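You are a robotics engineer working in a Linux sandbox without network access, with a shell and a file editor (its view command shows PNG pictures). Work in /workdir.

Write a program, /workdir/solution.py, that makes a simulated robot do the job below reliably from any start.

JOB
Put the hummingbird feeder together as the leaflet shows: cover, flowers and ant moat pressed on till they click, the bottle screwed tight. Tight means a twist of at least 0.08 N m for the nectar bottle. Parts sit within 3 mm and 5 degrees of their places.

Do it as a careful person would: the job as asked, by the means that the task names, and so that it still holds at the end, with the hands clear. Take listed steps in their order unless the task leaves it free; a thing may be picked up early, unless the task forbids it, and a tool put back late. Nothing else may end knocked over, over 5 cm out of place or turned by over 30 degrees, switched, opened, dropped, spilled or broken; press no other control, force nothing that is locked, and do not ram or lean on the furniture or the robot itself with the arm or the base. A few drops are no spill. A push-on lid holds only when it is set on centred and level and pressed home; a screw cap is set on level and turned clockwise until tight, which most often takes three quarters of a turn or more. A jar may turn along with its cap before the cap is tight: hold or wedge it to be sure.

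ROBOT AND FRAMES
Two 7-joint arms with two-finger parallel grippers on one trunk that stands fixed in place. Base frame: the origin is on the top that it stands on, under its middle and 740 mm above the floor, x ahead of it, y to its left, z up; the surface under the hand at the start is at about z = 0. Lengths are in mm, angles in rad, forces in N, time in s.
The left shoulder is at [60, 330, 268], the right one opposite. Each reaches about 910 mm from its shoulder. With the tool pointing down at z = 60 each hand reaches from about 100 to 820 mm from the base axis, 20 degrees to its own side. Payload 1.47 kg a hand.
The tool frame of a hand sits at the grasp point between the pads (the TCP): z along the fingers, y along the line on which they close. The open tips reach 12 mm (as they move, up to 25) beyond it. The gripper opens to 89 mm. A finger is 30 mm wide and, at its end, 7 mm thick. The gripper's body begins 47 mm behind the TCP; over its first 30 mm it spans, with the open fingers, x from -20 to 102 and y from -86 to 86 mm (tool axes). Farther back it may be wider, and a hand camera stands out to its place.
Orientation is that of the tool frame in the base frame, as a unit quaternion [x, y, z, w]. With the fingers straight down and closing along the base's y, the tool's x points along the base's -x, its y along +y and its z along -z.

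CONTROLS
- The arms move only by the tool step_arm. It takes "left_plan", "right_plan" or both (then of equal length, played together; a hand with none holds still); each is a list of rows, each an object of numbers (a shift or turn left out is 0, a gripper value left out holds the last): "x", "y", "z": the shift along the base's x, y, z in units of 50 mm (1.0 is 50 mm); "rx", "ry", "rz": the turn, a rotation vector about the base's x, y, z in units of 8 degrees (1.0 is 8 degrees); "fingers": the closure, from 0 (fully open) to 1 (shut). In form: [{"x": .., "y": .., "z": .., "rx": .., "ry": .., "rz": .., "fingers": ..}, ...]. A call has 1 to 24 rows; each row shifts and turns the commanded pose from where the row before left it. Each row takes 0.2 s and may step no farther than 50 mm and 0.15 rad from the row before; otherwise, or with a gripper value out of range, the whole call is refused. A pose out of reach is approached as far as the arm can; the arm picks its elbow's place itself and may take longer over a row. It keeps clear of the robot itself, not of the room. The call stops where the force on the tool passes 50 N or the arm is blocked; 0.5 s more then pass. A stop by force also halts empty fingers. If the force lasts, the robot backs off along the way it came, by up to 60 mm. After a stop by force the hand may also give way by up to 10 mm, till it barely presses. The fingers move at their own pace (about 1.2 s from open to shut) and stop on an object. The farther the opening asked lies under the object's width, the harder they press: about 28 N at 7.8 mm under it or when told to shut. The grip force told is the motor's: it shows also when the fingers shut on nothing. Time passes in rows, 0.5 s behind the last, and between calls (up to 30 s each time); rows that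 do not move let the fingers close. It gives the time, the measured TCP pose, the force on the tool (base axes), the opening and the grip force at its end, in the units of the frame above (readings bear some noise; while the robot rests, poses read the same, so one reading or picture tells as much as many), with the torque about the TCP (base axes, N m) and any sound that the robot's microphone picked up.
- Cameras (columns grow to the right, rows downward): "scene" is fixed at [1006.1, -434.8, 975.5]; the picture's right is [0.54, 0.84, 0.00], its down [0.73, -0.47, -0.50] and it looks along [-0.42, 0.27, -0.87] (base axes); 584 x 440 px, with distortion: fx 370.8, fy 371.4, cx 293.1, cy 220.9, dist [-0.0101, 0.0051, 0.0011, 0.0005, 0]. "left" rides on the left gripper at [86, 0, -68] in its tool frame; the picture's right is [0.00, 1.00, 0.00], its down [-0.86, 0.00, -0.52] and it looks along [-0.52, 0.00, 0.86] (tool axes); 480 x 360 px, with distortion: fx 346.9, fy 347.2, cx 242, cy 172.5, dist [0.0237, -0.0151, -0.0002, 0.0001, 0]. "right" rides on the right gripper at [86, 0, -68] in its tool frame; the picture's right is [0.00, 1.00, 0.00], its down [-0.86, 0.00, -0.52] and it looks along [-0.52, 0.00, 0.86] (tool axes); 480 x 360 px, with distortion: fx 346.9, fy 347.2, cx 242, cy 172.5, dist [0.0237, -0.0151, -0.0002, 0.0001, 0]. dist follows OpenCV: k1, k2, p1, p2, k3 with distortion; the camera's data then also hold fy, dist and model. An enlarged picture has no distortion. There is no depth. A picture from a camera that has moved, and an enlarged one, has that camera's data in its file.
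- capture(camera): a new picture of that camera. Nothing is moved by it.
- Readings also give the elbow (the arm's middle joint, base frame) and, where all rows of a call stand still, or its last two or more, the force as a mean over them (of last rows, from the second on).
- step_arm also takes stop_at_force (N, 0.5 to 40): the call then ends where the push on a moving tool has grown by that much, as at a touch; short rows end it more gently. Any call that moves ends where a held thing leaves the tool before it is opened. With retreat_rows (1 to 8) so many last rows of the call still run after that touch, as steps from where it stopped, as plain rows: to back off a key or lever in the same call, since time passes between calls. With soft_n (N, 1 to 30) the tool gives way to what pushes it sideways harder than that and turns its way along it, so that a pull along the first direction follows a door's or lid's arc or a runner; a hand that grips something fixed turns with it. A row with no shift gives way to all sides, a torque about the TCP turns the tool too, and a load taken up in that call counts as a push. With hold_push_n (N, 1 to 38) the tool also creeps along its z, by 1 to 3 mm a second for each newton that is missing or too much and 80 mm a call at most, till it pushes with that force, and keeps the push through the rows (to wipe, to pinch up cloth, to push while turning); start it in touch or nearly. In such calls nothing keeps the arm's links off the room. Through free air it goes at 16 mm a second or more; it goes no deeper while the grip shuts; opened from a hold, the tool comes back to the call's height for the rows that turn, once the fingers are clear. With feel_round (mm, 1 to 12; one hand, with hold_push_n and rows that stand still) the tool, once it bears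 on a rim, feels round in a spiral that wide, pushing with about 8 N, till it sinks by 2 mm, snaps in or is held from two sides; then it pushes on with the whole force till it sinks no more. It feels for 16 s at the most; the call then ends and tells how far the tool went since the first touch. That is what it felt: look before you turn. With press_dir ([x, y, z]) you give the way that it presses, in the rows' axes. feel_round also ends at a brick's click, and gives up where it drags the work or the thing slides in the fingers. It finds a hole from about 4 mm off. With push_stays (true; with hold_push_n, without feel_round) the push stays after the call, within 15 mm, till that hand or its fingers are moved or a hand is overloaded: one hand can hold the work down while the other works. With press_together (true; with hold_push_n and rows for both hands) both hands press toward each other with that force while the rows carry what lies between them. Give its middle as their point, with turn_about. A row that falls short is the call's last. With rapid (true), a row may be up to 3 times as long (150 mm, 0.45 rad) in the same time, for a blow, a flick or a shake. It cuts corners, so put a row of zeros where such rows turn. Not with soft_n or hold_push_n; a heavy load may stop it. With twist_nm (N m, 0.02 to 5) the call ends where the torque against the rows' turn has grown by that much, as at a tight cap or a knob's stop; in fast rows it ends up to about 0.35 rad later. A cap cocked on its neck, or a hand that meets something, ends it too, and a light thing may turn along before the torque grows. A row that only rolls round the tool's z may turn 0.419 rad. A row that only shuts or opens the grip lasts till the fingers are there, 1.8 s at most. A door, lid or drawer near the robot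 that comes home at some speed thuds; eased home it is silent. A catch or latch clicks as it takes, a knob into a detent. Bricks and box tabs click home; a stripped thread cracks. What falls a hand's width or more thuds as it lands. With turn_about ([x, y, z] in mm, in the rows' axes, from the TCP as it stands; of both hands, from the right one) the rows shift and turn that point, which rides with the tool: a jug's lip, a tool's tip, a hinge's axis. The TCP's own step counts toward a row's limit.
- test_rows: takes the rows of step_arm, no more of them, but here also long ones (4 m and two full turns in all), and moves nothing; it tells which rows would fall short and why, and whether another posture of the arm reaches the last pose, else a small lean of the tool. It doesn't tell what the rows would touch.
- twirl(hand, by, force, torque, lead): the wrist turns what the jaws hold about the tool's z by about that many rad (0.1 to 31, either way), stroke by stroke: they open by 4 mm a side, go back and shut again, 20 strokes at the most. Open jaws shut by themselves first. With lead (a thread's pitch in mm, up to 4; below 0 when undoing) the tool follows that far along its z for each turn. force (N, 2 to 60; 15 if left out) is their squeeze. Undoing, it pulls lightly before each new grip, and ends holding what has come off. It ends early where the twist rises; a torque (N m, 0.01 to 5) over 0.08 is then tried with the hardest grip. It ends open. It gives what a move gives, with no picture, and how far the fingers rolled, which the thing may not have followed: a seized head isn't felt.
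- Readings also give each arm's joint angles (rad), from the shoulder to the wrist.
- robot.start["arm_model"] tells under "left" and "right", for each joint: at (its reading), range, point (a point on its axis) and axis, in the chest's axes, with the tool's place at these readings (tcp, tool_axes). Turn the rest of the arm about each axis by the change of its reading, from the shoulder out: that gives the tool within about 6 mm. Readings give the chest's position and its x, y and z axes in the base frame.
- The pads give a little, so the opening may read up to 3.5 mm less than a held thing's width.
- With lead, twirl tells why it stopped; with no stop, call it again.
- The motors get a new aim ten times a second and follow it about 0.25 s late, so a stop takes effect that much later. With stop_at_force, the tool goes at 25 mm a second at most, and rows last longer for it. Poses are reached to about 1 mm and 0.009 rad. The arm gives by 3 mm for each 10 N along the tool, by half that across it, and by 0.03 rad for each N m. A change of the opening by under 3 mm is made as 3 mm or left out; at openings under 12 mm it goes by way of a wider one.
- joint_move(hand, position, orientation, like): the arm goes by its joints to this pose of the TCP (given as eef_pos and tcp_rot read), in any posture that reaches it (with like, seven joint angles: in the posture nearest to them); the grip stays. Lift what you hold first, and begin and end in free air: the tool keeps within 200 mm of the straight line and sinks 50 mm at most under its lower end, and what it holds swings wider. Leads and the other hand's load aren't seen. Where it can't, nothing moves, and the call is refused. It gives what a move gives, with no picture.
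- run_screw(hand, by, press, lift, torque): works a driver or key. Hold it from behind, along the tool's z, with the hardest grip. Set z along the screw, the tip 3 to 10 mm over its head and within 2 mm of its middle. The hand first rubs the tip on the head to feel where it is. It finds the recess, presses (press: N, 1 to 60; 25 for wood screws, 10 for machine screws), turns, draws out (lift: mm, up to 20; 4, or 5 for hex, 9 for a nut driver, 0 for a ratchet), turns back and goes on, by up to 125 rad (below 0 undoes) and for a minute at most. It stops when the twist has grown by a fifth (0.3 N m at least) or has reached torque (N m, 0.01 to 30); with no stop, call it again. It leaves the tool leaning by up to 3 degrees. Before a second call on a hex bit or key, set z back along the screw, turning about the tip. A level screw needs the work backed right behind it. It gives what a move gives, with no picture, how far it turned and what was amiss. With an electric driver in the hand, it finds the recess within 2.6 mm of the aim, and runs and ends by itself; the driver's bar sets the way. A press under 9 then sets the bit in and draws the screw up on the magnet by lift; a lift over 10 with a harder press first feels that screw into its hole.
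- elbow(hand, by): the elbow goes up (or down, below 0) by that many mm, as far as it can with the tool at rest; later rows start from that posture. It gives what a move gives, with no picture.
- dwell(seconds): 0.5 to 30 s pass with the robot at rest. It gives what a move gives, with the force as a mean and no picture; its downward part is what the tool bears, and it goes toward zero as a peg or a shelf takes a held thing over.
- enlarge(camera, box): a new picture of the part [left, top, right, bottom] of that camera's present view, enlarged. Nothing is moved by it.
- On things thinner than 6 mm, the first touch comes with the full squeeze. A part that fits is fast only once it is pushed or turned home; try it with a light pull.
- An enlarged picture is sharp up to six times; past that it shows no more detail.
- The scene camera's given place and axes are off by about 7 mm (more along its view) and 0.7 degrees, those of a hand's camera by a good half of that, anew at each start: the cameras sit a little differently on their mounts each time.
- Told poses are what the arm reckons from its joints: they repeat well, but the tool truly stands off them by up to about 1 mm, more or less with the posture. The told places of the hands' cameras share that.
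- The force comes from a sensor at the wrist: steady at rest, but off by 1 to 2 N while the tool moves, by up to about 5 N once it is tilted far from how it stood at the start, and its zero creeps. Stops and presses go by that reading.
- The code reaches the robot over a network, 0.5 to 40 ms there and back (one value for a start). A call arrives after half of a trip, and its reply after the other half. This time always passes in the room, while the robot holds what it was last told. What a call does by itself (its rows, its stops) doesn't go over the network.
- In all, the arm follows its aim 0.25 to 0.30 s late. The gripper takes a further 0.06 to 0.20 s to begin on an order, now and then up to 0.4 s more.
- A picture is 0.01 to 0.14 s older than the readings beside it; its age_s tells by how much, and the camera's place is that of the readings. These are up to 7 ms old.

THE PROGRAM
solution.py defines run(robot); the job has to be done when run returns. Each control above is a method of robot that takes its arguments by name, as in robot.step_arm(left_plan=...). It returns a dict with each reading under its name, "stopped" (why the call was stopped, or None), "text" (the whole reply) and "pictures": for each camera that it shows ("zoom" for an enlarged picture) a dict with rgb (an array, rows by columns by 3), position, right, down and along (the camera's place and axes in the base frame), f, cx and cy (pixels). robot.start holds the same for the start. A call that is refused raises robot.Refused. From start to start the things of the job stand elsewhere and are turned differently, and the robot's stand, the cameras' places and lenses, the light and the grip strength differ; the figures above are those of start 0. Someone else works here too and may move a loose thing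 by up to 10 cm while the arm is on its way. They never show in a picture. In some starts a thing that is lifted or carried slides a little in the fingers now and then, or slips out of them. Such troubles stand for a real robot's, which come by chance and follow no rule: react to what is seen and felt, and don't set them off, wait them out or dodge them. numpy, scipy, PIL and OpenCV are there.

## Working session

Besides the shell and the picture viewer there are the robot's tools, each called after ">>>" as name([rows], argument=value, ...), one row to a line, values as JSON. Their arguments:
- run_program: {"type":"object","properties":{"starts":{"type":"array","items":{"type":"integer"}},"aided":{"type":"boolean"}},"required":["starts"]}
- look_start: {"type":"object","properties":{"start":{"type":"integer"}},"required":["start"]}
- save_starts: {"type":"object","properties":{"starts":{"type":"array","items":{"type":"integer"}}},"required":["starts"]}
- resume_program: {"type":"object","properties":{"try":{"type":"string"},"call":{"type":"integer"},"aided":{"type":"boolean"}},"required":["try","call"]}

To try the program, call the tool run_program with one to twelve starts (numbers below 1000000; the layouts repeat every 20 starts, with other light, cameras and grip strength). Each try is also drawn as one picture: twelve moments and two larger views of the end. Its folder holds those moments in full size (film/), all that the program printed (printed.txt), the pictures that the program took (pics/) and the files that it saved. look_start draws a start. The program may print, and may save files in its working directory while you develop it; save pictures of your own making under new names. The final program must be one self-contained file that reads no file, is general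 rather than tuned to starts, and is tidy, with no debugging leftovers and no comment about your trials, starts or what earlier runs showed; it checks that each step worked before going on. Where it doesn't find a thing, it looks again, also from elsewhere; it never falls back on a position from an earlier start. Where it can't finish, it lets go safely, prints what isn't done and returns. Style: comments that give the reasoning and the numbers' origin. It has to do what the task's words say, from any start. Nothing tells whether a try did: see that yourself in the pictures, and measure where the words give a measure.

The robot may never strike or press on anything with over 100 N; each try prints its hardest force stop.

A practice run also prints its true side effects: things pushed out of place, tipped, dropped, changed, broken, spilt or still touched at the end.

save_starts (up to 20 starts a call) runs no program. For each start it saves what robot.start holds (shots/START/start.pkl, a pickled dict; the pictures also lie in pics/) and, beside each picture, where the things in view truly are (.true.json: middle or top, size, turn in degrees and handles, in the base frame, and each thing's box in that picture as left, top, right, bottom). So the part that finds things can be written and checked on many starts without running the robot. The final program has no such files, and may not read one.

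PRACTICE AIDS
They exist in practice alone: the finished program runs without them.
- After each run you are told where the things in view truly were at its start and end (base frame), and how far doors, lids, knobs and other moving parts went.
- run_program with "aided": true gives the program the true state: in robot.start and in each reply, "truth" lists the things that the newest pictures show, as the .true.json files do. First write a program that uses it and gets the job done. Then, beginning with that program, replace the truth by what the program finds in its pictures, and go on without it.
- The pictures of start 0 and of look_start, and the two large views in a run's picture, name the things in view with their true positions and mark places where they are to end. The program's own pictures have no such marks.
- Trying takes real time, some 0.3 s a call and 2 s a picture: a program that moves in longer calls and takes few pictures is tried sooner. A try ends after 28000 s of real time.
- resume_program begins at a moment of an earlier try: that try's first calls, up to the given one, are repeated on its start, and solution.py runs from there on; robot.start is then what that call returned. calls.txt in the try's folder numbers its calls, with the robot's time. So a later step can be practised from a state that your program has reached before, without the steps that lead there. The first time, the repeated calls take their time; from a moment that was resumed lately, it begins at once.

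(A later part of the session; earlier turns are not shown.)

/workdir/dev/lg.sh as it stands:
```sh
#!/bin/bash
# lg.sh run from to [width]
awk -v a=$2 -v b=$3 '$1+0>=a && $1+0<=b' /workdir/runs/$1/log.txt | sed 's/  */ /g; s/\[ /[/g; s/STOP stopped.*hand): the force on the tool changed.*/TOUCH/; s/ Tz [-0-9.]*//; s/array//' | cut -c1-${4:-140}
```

View /workdir/runs/032_start59/film.png

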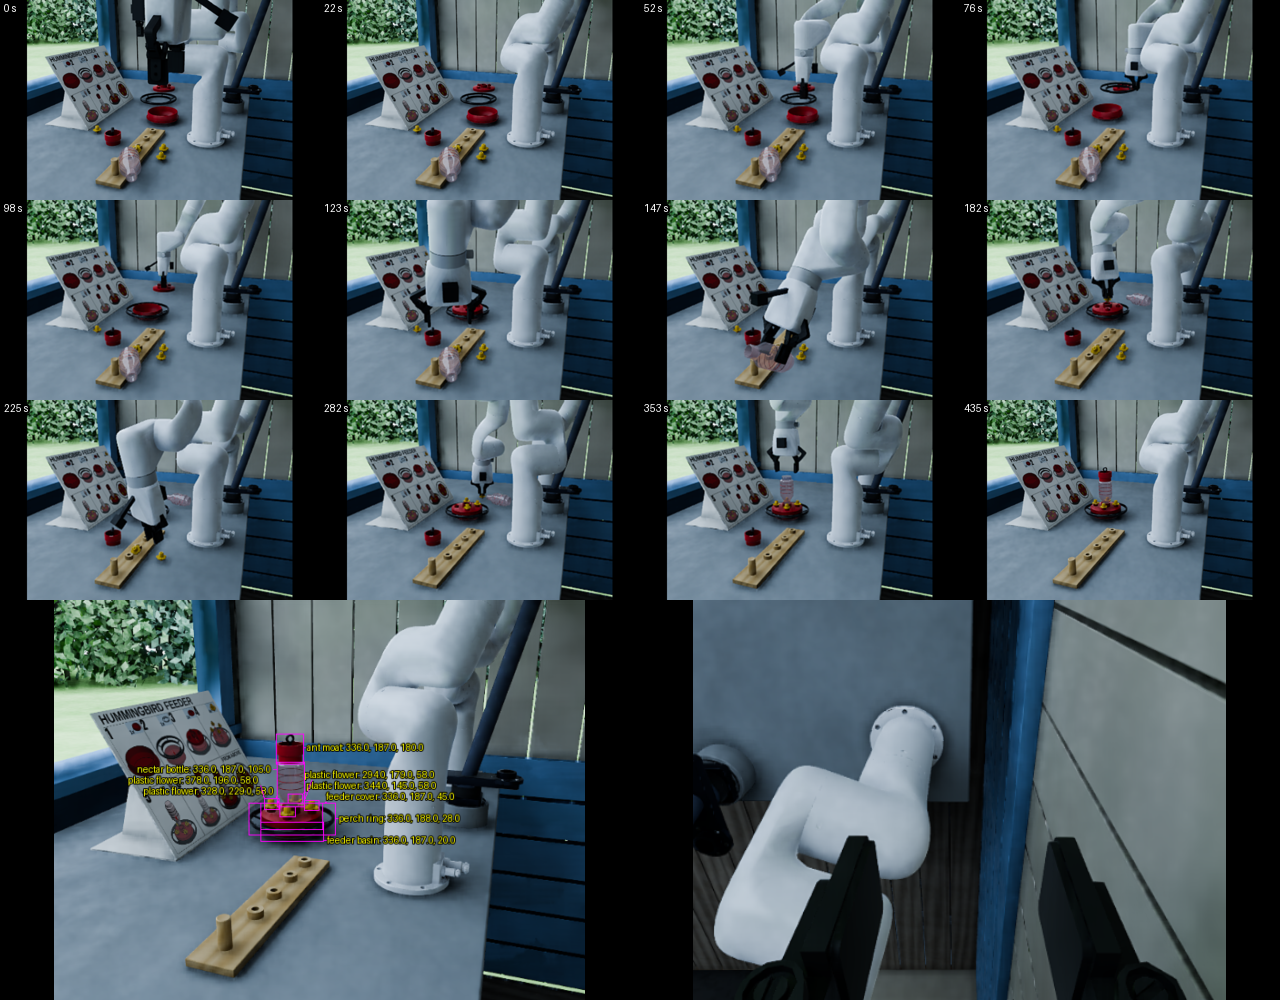

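```bash
cd /workdir && dev/lg.sh 032_start51 88 150 170; echo; dev/lg.sh 032_start62 228 285 170
```

```text
 88.7 #81 joint_move<leg<leg r [16.4 147.5 109. ] tilt 4 F [0. 0.2 -0.3] w 49.6 q7 0.50 
 88.7 REFUSED joint_move joint_move<leg<leg it found no way there; nothing moved
 90.2 #82 joint_move<leg<leg r [16.8 147.7 101.2] tilt 2 F [-0.1 0.3 -0.2] w 49.6 q7 1.11 
 90.2 REFUSED joint_move joint_move<leg<leg it found no way there; nothing moved
 90.2 REFUSED joint_move joint_move<leg<leg it found no way there; nothing moved
 93.3 #83 joint_move<leg<reach r [2.3 140.5 115.2] tilt 1 F [0. 0.4 -0.1] w 49.6 q7 -0.90 
 93.3 REFUSED joint_move joint_move<leg<reach it found no way there; nothing moved
 94.2 #84 joint_move<leg<leg r [9.5 144.7 104.5] tilt 1 F [-0.1 0.1 -0.2] w 49.6 q7 -0.79 
 94.2 REFUSED joint_move joint_move<leg<leg it found no way there; nothing moved
 94.2 REFUSED joint_move joint_move<leg<leg it found no way there; nothing moved
 95.1 #85 joint_move<leg<leg r [11.7 145.8 102.1] tilt 1 F [-0.1 0.2 -0.3] w 49.6 q7 -0.76 
 95.1 REFUSED joint_move joint_move<leg<leg it found no way there; nothing moved
 96.2 #86 joint_move<leg<reach r [17.5 146.9 123.9] tilt 8 F [-0.3 0.2 -0.4] w 49.6 q7 -0.67 
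 96.2 REFUSED joint_move joint_move<leg<reach it found no way there; nothing moved
 98.7 #87 joint_move<leg<leg r [16.4 147.5 108.4] tilt 4 F [0.1 0.1 -0.2] w 49.6 q7 0.90 
 98.7 REFUSED joint_move joint_move<leg<leg it found no way there; nothing moved
100.5 #88 joint_move<leg<leg r [16.9 147.6 101.3] tilt 2 F [-0.1 0. -0.2] w 49.6 q7 1.69 
100.5 REFUSED joint_move joint_move<leg<leg it found no way there; nothing moved
100.5 REFUSED joint_move joint_move<leg<leg it found no way there; nothing moved
104.9 #89 joint_move<leg<reach r [-1.7 127.3 82.3] tilt 3 F [0.2 0.1 -0.1] w 49.6 q7 -1.47 
104.9 REFUSED joint_move joint_move<leg<reach it found no way there; nothing moved
105.8 #90 joint_move<leg<leg r [8. 137.6 88.1] tilt 2 F [0. 0.2 -0.1] w 49.6 q7 -1.46 
105.8 REFUSED joint_move joint_move<leg<leg it found no way there; nothing moved
106.6 #91 joint_move<leg<leg r [12.8 143.2 90.3] tilt 1 F [-0.1 0.1 -0.1] w 49.6 q7 -1.45 
106.6 REFUSED joint_move joint_move<leg<leg it found no way there; nothing moved
106.6 REFUSED joint_move joint_move<leg<leg it found no way there; nothing moved
110.2 #92 joint_move<leg<reach r [6.1 136.1 87. ] tilt 2 F [0.2 0.2 -0.1] w 49.6 q7 0.98 
110.2 REFUSED joint_move joint_move<leg<reach it found no way there; nothing moved
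111.4 #93 joint_move<leg<leg r [11.9 142.5 90.3] tilt 1 F [0.2 0.4 -0.1] w 49.6 q7 1.32 
111.4 REFUSED joint_move joint_move<leg<leg it found no way there; nothing moved
111.4 REFUSED joint_move joint_move<leg<leg it found no way there; nothing moved
111.4 REFUSED joint_move joint_move<leg<leg it found no way there; nothing moved
114.5 #94 joint_move<leg<reach r [-1.7 127.5 81.4] tilt 3 F [0.2 0.1 -0.1] w 49.6 q7 -0.69 
114.5 REFUSED joint_move joint_move<leg<reach it found no way there; nothing moved
115.3 #95 joint_move<leg<leg r [7.8 138.4 87.4] tilt 2 F [0.1 0.1 0.1] w 49.6 q7 -0.68 
115.3 REFUSED joint_move joint_move<leg<leg it found no way there; nothing moved
116.2 #96 joint_move<leg<leg r [12.3 144.1 91.1] tilt 1 F [-0.1 0.2 -0.2] w 49.6 q7 -0.67 
116.2 REFUSED joint_move joint_move<leg<leg it found no way there; nothing moved
116.2 REFUSED joint_move joint_move<leg<leg it found no way there; nothing moved
116.2 PRINT the cover: the right hand finds no way there
117.9 #97 feel<recover<persist r [12.6 143.7 113.9] tilt 1 F [0.2 0.2 -0.2] w 49.6 q7 -0.67 right hand out of reach, approached as far as the arm can: row 2 (row 2: the a
119.4 #98 joint_move<leg<reach r [-1. 127.4 81.7] tilt 3 F [0.1 0.4 -0.3] w 49.6 q7 -0.69 
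122.9 #99 joint_move<leg<reach r [74.4 115.6 138. ] tilt 13 F [-0.1 0.2 -0.3] w 49.6 q7 1.76 
122.9 SEE identify cover v31 [18.2 149. 14.8] tilt 0.0 low -0.2 share 0.99 err [0.2 1. -0.2] tilt 0 
122.9 PLAN cover ('right', 'grip 1', ([422.3, 134. , 30. ]), 0.0, True) cpu 0.4
124.6 #101 fingers<pick<bring r [74.3 115.6 138.1] tilt 13 F [-0.1 0.5 -0.2] w 49.6 q7 1.75 
126.0 #102 joint_move<leg<reach r [40.4 142.8 93.6] tilt 23 F [0. 0.4 -0.2] w 49.6 q7 1.29 
126.0 SEE confirm cover v32 [18.2 148.5 14.9] tilt 0.0 low -0.1 share 1.00 err [0.2 0.5 -0.1] tilt 0 
126.9 #104 line<pick<bring r [36.9 142.2 84.3] tilt 23 F [-0.1 0.2 -0.1] w 49.6 q7 1.28 
129.3 #105 feel<pick<bring r [20.3 147.8 42.9] tilt 23 F [-0.1 0.3 -0.3] w 49.6 q7 1.22 
130.6 #106 fingers<pick<bring r [20.8 148.2 43. ] tilt 23 F [0. 0. -0.2] w 37.6 q7 1.22 
131.7 #107 line<lift<pick r [20.6 148.1 97.3] tilt 23 F [0.2 0.1 -0.7] w 37.6 q7 1.33 
131.7 HAND cover v33 d [0.5 0.1 0.4] [-0.1 0.4 -0. ] share 0.98 err [0.4 -0. -0.6] tilt 0 
133.4 #109 joint_move<leg<reach r [74.7 114.8 138.4] tilt 13 F [-0.2 0.3 -0.8] w 37.6 q7 1.76 
135.7 #110 joint_move<leg<reach r [422.7 132.4 107.9] tilt 23 F [-0.3 0.1 -1. ] w 37.6 q7 1.57 
135.7 HAND cover v34 d [0.6 -0. 0.5] [-0. 0.3 0.1] share 0.89 err [1.1 -0.1 -0.3] tilt 0 
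135.7 SEE follow ring v35 [422.3 134. 27.5] tilt 0.0 low 18.4 share 0.00 err [-0.7 -2. -0.5] tilt 0 LOW
138.5 #114 joint_move<leg<reach r [373.7 83.1 169. ] tilt 1 F [-0.1 0.2 -0.7] w 37.6 q7 2.09 
138.5 SEE follow ring v37 [422.9 135.7 27.4] tilt 0.1 low 18.2 share 1.00 err [-0.1 -0.3 -0.6] tilt 0 
140.1 #116 joint_move<leg<reach r [423. 133.4 107.3] tilt 23 F [0.1 0.2 -1.1] w 37.6 q7 1.98 
140.1 HAND cover v38 d [0.6 -0. 0.5] [0.1 0.4 0.1] share 0.89 err [0.6 -0.3 -0.2] tilt 0 
141.4 dwell [0.3, -0.3, -0.2] [-0.3, 0.2, -1.1]
142.5 #119 feel<lower<insert r [421.9 133.8 94.3] tilt 23 F [-0.2 0.2 -1.1] w 37.6 q7 1.94 
143.3 #120 feel<lower<insert r [423.8 132.9 87.3] tilt 23 F [-0.3 0.2 -1.4] w 37.6 q7 1.93 
144.8 #121 feel<lower<insert r [423.1 133.8 74.2] tilt 24 F [-0.3 0. -0.1] w 37.6 q7 1.90 TOUCH
145.6 #122 line<shift<press r [422.9 133.8 74. ] tilt 24 F [-0.4 -0.4 3.7] w 37.6 q7 1.90 
146.4 #123 line<shift<press r [423.1 133.9 73.9] tilt 24 F [-1.9 -0.9 8.2] w 37.6 q7 1.89 
147.2 #124 line<shift<press r [423.3 133.9 73.9] tilt 24 F [-2.3 -1.6 12.5] w 37.6 q7 1.89 
147.9 #125 line<shift<press r [423.3 133.8 73.9] tilt 24 F [-2.1 -1.6 15.1] w 37.6 q7 1.89 
148.7 #126 line<shift<press r [423.3 133.8 73.8] tilt 24 F [-2.1 -2.2 19.1] w 37.6 q7 1.89 
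149.5 #127 line<shift<press r [423.1 133.4 73.7] tilt 24 F [-1.4 -0.8 22. ] w 37.6 q7 1.87 

228.8 #209 feel<lower<insert l [254.8 -94.2 99.4] tilt 14 F [0.4 -0.5 0.5] w 13.6 q7 -0.27 
230.2 #210 feel<lower<insert l [255.6 -94.6 87.2] tilt 15 F [0. -0.6 1.6] w 13.6 q7 -0.26 TOUCH
231.0 #211 line<shift<press l [255.8 -95. 86.9] tilt 15 F [-0.6 0.8 6.5] w 13.6 q7 -0.26 
231.7 #212 line<shift<press l [255.7 -95.1 85.8] tilt 15 F [-0.4 2. 11.1] w 13.6 q7 -0.26 heard: snap
232.5 #213 line<shift<press l [255.6 -95.1 85.8] tilt 15 F [-0.2 0.3 3.2] w 13.6 q7 -0.26 
233.7 #214 fingers<release<click_in l [255.6 -94.8 85.5] tilt 15 F [0.3 -0.4 0.4] w 24.4 q7 -0.26 
234.6 #215 line<release<click_in l [265. -105. 139.3] tilt 15 F [0.3 -0.3 0.3] w 24.4 q7 -0.27 
237.9 #216 joint_move<leg<reach l [335.9 448.8 164.6] tilt 15 F [0. 0. 0.8] w 24.4 q7 -2.46 
237.9 SEE identify bottle v66 [351.8 444. 27. ] tilt 90.6 low -0.5 share 0.95 err [2.8 0. -0. ] tilt 90 
237.9 PLAN bottle ('left', 'grip 1', ([223.9, -62.9, 44.5]), 0.0, True) cpu 0.2
240.0 #218 fingers<pick<bring l [336.3 448.5 164.6] tilt 15 F [0.3 -0.4 0.5] w 72.0 q7 -2.46 
241.9 #219 joint_move<leg<leg l [376.1 604.9 154.6] tilt 36 F [0.5 -0.6 0.4] w 72.0 q7 -1.65 
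243.7 #220 joint_move<leg<leg l [294.8 451.3 105.9] tilt 31 F [0.3 -0.5 0.3] w 72.0 q7 -0.85 
243.7 SEE confirm bottle v67 [349.3 443.6 27.4] tilt 90.6 low -0.1 share 0.88 err [0.3 -0.4 0.4] tilt 90 
244.6 #222 line<pick<bring l [297.6 451.8 96.2] tilt 30 F [0. -0.5 0.4] w 72.0 q7 -0.81 
248.1 #223 feel<pick<bring l [334.2 445.4 32.2] tilt 30 F [0.1 -0.4 0.4] w 72.0 q7 0.03 
250.0 #224 fingers<pick<bring l [334.3 445.5 32.4] tilt 30 F [0.1 -0.1 1.1] w 53.6 q7 0.04 
251.0 #225 line<lift<pick l [334.5 446. 88. ] tilt 30 F [0.2 -0.4 0.2] w 54.0 q7 -0.75 
251.0 HAND bottle v68 d [-1.8 0. 4.9] [-0. 25. 0.1] share 0.93 err [-0. -0.7 0.2] tilt 116 
251.0 PRINT the bottle: the left hand finds no way there
251.0 REFUSED joint_move joint_move<leg<reach it found no way there; nothing moved
253.4 #227 joint_move<leg<leg l [415.3 432.2 102.7] tilt 30 F [0.1 -0.5 0.1] w 53.6 q7 -0.98 
254.7 #228 joint_move<leg<leg l [433.8 350.5 119.2] tilt 27 F [0.4 -0.5 0.4] w 53.6 q7 -1.16 
256.7 #229 joint_move<leg<reach l [331.9 181.2 134.6] tilt 31 F [0.4 -0.4 0. ] w 53.6 q7 -2.24 
257.6 #230 joint_move<leg<reach l [331.8 181.2 94.5] tilt 30 F [0.3 -0.7 0.2] w 53.6 q7 -2.33 
259.8 #231 feel<put_down<recover l [331.9 181.2 53.1] tilt 30 F [0.6 -0.7 -0.2] w 53.6 q7 -2.44 
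260.9 #232 fingers<release<put_down l [331.9 181.3 52.9] tilt 30 F [0.3 -0.6 0.3] w 72.0 q7 -2.44 
262.1 #233 line<release<put_down l [309.7 143.9 126.5] tilt 30 F [0.3 -0.6 0.2] w 72.0 q7 -2.32 
265.1 #234 joint_move<leg<reach l [372.2 194.5 177.6] tilt 1 F [0.2 -0.3 0.4] w 72.0 q7 -0.42 
265.1 SEE identify bottle v69 [356.4 209. 26.9] tilt 90.4 low -0.4 share 0.91 err [1.4 -2. -0.1] tilt 90 
265.1 PLAN bottle ('left', 'grip 0', ([223.9, -62.9, 44.5]), 0.0, True) cpu 0.1
266.4 #236 fingers<pick<bring l [372.2 194.4 177.5] tilt 1 F [0.1 -0.3 0.3] w 72.0 q7 -0.42 
269.7 #237 joint_move<leg<reach l [321.5 141.7 88.5] tilt 44 F [0.2 -0.7 0.3] w 72.0 q7 -2.62 
269.7 SEE confirm bottle v70 [355.6 207.2 27.2] tilt 90.4 low -0.1 share 0.88 err [0.6 -3.8 0.2] tilt 90 
270.6 #239 line<pick<bring l [323.7 146.2 82.2] tilt 45 F [0.1 -0.4 0.1] w 72.0 q7 -2.63 
274.2 #240 feel<pick<bring l [347.8 193.5 27.5] tilt 44 F [0.2 -0.8 0.3] w 72.0 q7 -2.72 
276.1 #241 fingers<pick<bring l [347.9 193.6 27.4] tilt 44 F [0. -0.8 0.6] w 52.8 q7 -2.73 
277.1 #242 line<lift<pick l [347.6 193.9 82.4] tilt 45 F [0.3 -0.6 -0.4] w 52.8 q7 -2.58 
277.1 HAND bottle v71 d [-0.2 0.1 1.4] [-0. -0.9 0.4] share 0.96 err [0.5 -2.4 -1.1] tilt 90 
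279.1 #244 joint_move<leg<reach l [242.9 98.7 188.1] tilt 23 F [0.6 -0.3 -0.1] w 52.8 q7 -1.79 
280.9 #245 joint_move<leg<reach l [225. -62.4 161.6] tilt 45 F [-0.1 -0.3 0.3] w 52.8 q7 -0.96 
280.9 HAND bottle v72 d [0. 0. 1.5] [-0. -0.5 0.5] share 0.98 err [-0.2 -1. -0.7] tilt 1 
280.9 SEE follow cover v73 [225.8 -62.5 45.1] tilt 0.0 low 30.1 share 1.00 err [0.8 -0.5 0.1] tilt 0 
282.1 dwell [-0.1, -0.3, 0.4] [0.4, -0.2, 0.3]
283.1 #249 feel<lower<insert l [227.2 -61.4 149.1] tilt 45 F [-0.1 -0.8 0.3] w 52.8 q7 -0.92 
284.0 #250 feel<lower<insert l [226.5 -61.6 141.7] tilt 46 F [-0.1 -0.2 0. ] w 52.8 q7 -0.90 
```

```bash
cd /workdir && dev/lg.sh 032_start62 44 56 170; echo; dev/lg.sh 032_start60 122 134 170; echo;  dev/lg.sh 032_start64 66 79 170; echo; dev/lg.sh 032_start66 98 130 170; echo; dev/lg.sh 032_start67 47 58 170
```

```text
 45.0 #44 joint_move<leg<leg r [226.2 194.4 154.4] tilt 1 F [-0.2 0. 0.4] w 88.8 q7 1.29 
 45.0 SEE identify basin v23 [195.1 196.7 19.3] tilt 0.0 low 0.1 share 0.99 err [1.1 1.7 -0.7] tilt 0 
 45.0 PLAN basin ('right', 'grip 0', ([220., -60., 0.]), 0.0, False) cpu 0.2
 47.1 #46 fingers<pick<move r [226.3 194.1 154.6] tilt 1 F [0. 0. 0.2] w 21.6 q7 1.29 
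 48.3 #47 joint_move<leg<reach r [194.2 139. 102.9] tilt 0 F [0.2 -0.1 0.2] w 21.6 q7 1.30 
 48.3 SEE confirm basin v24 [195.4 195.4 19.2] tilt 0.1 low -0.0 share 0.99 err [1.4 0.4 -0.8] tilt 0 
 49.1 #49 line<pick<move r [196.6 137.3 92. ] tilt 0 F [0.2 0. 0. ] w 21.6 q7 1.30 
 51.5 #50 feel<pick<move r [196. 138.1 48.2] tilt 0 F [0.1 0.1 0. ] w 21.6 q7 1.30 
 53.1 #51 fingers<pick<move r [196.1 138.1 48.3] tilt 0 F [0. 0.2 0.1] w 0.0 q7 1.30 
 54.4 #52 fingers<pick<move r [196.1 138.1 48.2] tilt 0 F [0. 0. 0.1] w 22.0 q7 1.30 
 54.4 PRINT the ring: the fingers missed the basin

122.7 #109 fingers<pick<bring r [288.6 -178.6 99.3] tilt 16 F [-0.4 -0.1 0.1] w 25.2 q7 -2.38 
125.6 #110 joint_move<leg<reach r [273.1 -155.6 94.4] tilt 14 F [-0.7 0. 0.4] w 25.2 q7 -0.59 
125.6 SEE confirm flower v40 [272.5 -170.3 12.2] tilt 0.0 low -0.2 share 1.00 err [-0.5 -0.3 -0.8] tilt 0 
126.5 #112 line<pick<bring r [273.9 -157.3 84.4] tilt 14 F [-0.7 0. 0.3] w 25.2 q7 -0.57 
128.9 #113 feel<pick<bring r [271.9 -169.6 41.2] tilt 14 F [-0.8 0. -0.2] w 25.2 q7 -0.53 
130.3 #114 fingers<pick<bring r [271.9 -169.7 41.1] tilt 14 F [-0.7 0.1 -0.1] w 0.0 q7 -0.53 
131.7 #115 fingers<pick<bring r [271.9 -169.7 41.1] tilt 14 F [-0.7 0.1 0.3] w 24.7 q7 -0.53 
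131.7 PRINT the flowers: the fingers missed the flower

 66.8 #61 joint_move<leg<reach r [385.9 151.8 154.6] tilt 1 F [0. 0.1 -0.1] w 21.9 q7 2.04 
 66.8 SEE identify basin v27 [367.9 179.4 19. ] tilt 0.1 low -0.3 share 1.00 err [-0.1 -0.6 -1. ] tilt 0 
 68.4 #63 joint_move<leg<reach r [216.2 25.1 175.6] tilt 16 F [0.1 0.3 0. ] w 21.9 q7 2.42 
 68.4 SEE identify ring v28 [210.2 32.1 9. ] tilt 0.0 low -0.1 share 1.00 err [-0.8 -0.9 -1. ] tilt 0 
 68.4 PLAN ring ('right', 'grip 0', ([368. , 179.4, 18.4]), 0.0, True) cpu 0.1
 70.0 #65 fingers<pick<bring r [216.6 25.2 175.2] tilt 16 F [0.1 0.2 -0.2] w 18.9 q7 2.42 
 71.5 #66 joint_move<leg<reach r [132.8 -7.2 87. ] tilt 0 F [0.1 0. -0.2] w 18.9 q7 2.45 
 71.5 SEE confirm ring v29 [210.7 32.3 8.9] tilt 0.2 low -0.4 share 1.00 err [-0.3 -0.7 -1.1] tilt 0 
 72.4 #68 line<pick<bring r [132. -2.5 76.7] tilt 0 F [0. -0.1 0. ] w 18.9 q7 2.49 
 74.8 #69 feel<pick<bring r [131.5 -2.6 31.1] tilt 0 F [0. 0.1 -0.1] w 18.9 q7 2.50 
 76.2 #70 fingers<pick<bring r [131.4 -2.6 31.2] tilt 0 F [0. 0. -0.1] w 0.0 q7 2.52 
 77.3 #71 fingers<pick<bring r [131.4 -2.6 31.2] tilt 0 F [-0.1 0. -0.1] w 18.9 q7 2.52 
 77.3 PRINT the ring: the fingers missed the ring

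 99.2 #85 fingers<pick<bring l [210.7 -178. 150.3] tilt 1 F [-0.3 -0.1 -0.5] w 50.3 q7 -1.30 
100.8 #86 joint_move<leg<reach l [194.3 -170.5 93.8] tilt 23 F [0.8 -0.3 -0.1] w 50.3 q7 -1.16 
100.8 SEE confirm cover v34 [172.2 -179.2 15.1] tilt 0.1 low -0.0 share 1.00 err [2.2 -0.2 0.1] tilt 0 
101.7 #88 line<pick<bring l [189.7 -172.6 84.5] tilt 23 F [0.6 -0.4 -0.2] w 50.3 q7 -1.15 
104.0 #89 feel<pick<bring l [173.6 -178.6 43. ] tilt 23 F [0.8 -0.2 -0.1] w 50.3 q7 -1.12 
105.9 #90 fingers<pick<bring l [174. -178.1 43.5] tilt 22 F [0.4 -0.4 -0.1] w 38.6 q7 -1.13 
107.0 #91 line<lift<pick l [173.7 -177.7 97.4] tilt 22 F [0.3 -0.6 -0.9] w 38.6 q7 -1.21 
107.0 HAND cover v35 d [-1. -0.1 0.3] [0.1 0.2 -0.4] share 1.00 err [1.3 -0.4 2.3] tilt 0 
107.8 #93 joint_move<leg<reach l [173.9 -178.1 98.2] tilt 22 F [0.6 -0.3 -0.2] w 1.2 q7 -1.21 STOP stopped (left hand): the held thing left the tool; the commanded pose i
107.8 PRINT the cover: the left arm was stopped: stopped (left hand): the held thing left the tool; the commanded pose is now the measured one
109.4 #94 fingers<release<recover l [173.9 -178.1 98. ] tilt 22 F [0.5 -0.3 -0.2] w 49.1 q7 -1.21 
110.3 #95 line<release<recover l [193.5 -169.7 148.8] tilt 22 F [0. 0. -0.3] w 49.1 q7 -1.24 
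112.8 #96 joint_move<leg<reach l [171.2 -146.8 151.1] tilt 1 F [-0.5 -0.1 -0.6] w 49.1 q7 -2.71 
112.8 SEE identify cover v36 [169.8 -176.4 15. ] tilt 0.1 low -0.0 share 0.98 err [-0.2 -0.4 0. ] tilt 0 
112.8 PLAN cover ('left', 'grip 2', ([294.2, 224.3, 30. ]), 0.0, True) cpu 0.2
114.3 #98 fingers<pick<bring l [171.1 -146.9 151.2] tilt 1 F [-0.4 -0.2 -0.7] w 49.1 q7 -2.70 
117.6 #99 joint_move<leg<reach l [161.2 -154.8 93.6] tilt 23 F [0.3 -0.3 -0.2] w 49.1 q7 -0.49 
117.6 SEE confirm cover v37 [170.3 -177.3 15.2] tilt 0.0 low 0.2 share 0.98 err [0.3 -1.3 0.2] tilt 0 
118.5 #101 line<pick<bring l [163.6 -158.4 84.4] tilt 23 F [0.3 -0.4 -0.1] w 49.1 q7 -0.46 
120.9 #102 feel<pick<bring l [169.9 -175.7 43.1] tilt 23 F [0. -0.2 -0.1] w 49.1 q7 -0.55 
122.3 #103 fingers<pick<bring l [170. -175.7 43.4] tilt 23 F [-0.2 0. 0. ] w 38.6 q7 -0.55 
123.3 #104 line<lift<pick l [169.6 -175.2 99. ] tilt 23 F [0. -0.4 -0.7] w 38.6 q7 -0.45 
123.3 HAND cover v38 d [0.3 -0.1 -0.6] [0.1 0.1 0.3] share 0.98 err [-0.1 -0.9 0.6] tilt 0 
125.5 #106 joint_move<leg<reach l [291.5 14.7 137.5] tilt 12 F [-0.6 -0.3 -0.8] w 38.6 q7 -1.40 
127.4 #107 joint_move<leg<reach l [294.3 223.5 105.8] tilt 23 F [-1.1 0.3 -0.6] w 38.6 q7 -2.48 
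127.4 HAND cover v39 d [0.5 0. -0.6] [-0.1 0.5 0.2] share 0.98 err [0.5 0.3 0.4] tilt 0 
127.4 SEE follow ring v40 [294.9 224. 27.5] tilt 0.0 low 18.4 share 1.00 err [0.9 0. -0.5] tilt 0 
128.6 dwell [-1.0, 0.3, -0.5] [-0.2, 0.1, -0.2]
129.7 #111 feel<lower<insert l [294.4 222.5 93.7] tilt 23 F [-1. -0.1 -0.5] w 38.6 q7 -2.50 

 47.3 #47 joint_move<leg<reach r [277.7 3. 175.2] tilt 16 F [0. 0.1 0.3] w 88.9 q7 -0.83 
 47.3 SEE identify ring v24 [270.9 -0.9 8.8] tilt 0.1 low -0.4 share 1.00 err [-0.1 2.1 -1.2] tilt 0 
 47.3 PLAN ring ('right', 'grip 0', ([251.9, 240.2, 18.4]), 0.0, True) cpu 0.1
 49.2 #49 fingers<pick<bring r [277.5 2.9 175.8] tilt 16 F [-0.1 0.1 0.5] w 18.3 q7 -0.83 
 50.6 #50 joint_move<leg<reach r [351.1 -36.1 87.3] tilt 0 F [0.2 0. 0.4] w 18.3 q7 -0.38 
 50.6 SEE confirm ring v25 [272.1 -1.7 9. ] tilt 0.1 low -0.2 share 1.00 err [1.1 1.3 -1. ] tilt 0 
 51.4 #52 line<pick<bring r [349.4 -38.2 76. ] tilt 0 F [0.1 0.1 0.3] w 18.3 q7 -0.34 
 54.5 #53 feel<pick<bring r [350.9 -36.9 31.4] tilt 0 F [0.1 -0.1 -0.2] w 18.3 q7 -0.35 
 55.6 #54 fingers<pick<bring r [350.8 -36.8 31.4] tilt 0 F [0.1 0.1 0.3] w 0.0 q7 -0.35 
 56.7 #55 fingers<pick<bring r [350.8 -36.8 31.3] tilt 0 F [0.2 0. 0.2] w 18.7 q7 -0.35 
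 56.7 PRINT the ring: the fingers missed the ring
```

```bash
cd /workdir && cat dev/sub.py; for n in 100 105 110; do echo "over $n: $(cat src/*.py | awk -v n=$n 'length>n' | wc -l)"; done; python3 -m pyflakes --version 2>/dev/null; python3 - <<'E'
import ast,re,glob,collections
s=''.join(open(f).read() for f in sorted(glob.glob('src/*.py')))
t=ast.parse(s)
names=collections.Counter(re.findall(r'[A-Za-z_]\w*',s))
for n in ast.walk(t):
    if isinstance(n,(ast.FunctionDef,ast.ClassDef)) and names[n.name]<2: print('unused',n.name)
    if isinstance(n,ast.Attribute) and isinstance(n.ctx,ast.Store) and names[n.attr]<2: print('attr',n.attr)
    if isinstance(n,ast.Name) and isinstance(n.ctx,ast.Store) and names[n.id]<2: print('name',n.id)
    if isinstance(n,ast.FunctionDef):
        body=ast.dump(ast.Module(n.body,[]))
        for a in n.args.args:
            if a.arg!='self' and "id='%s'"%a.arg not in body: print('arg',n.name,a.arg)
print(sum(isinstance(n,ast.FunctionDef) for n in ast.walk(t)), 'functions', sum(isinstance(n,ast.FunctionDef) and not ast.get_docstring(n) and n.end_lineno-n.lineno>9 for n in ast.walk(t)),'long without doc')
for n in ast.walk(t):
    if isinstance(n,ast.FunctionDef) and not ast.get_docstring(n) and n.end_lineno-n.lineno>9: print(n.name,end=' ')
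E
```

```text
def sub(f,a,b):
    f='/workdir/'+f; s=open(f).read(); assert s.count(a)==1,(f,a,s.count(a)); open(f,'w').write(s.replace(a,b))
over 100: 124
over 105: 59
over 110: 24
unused __post_init__
236 functions 10 long without doc
__init__ traced __init__ blend __init__ __init__ run pick free_share heights 
```

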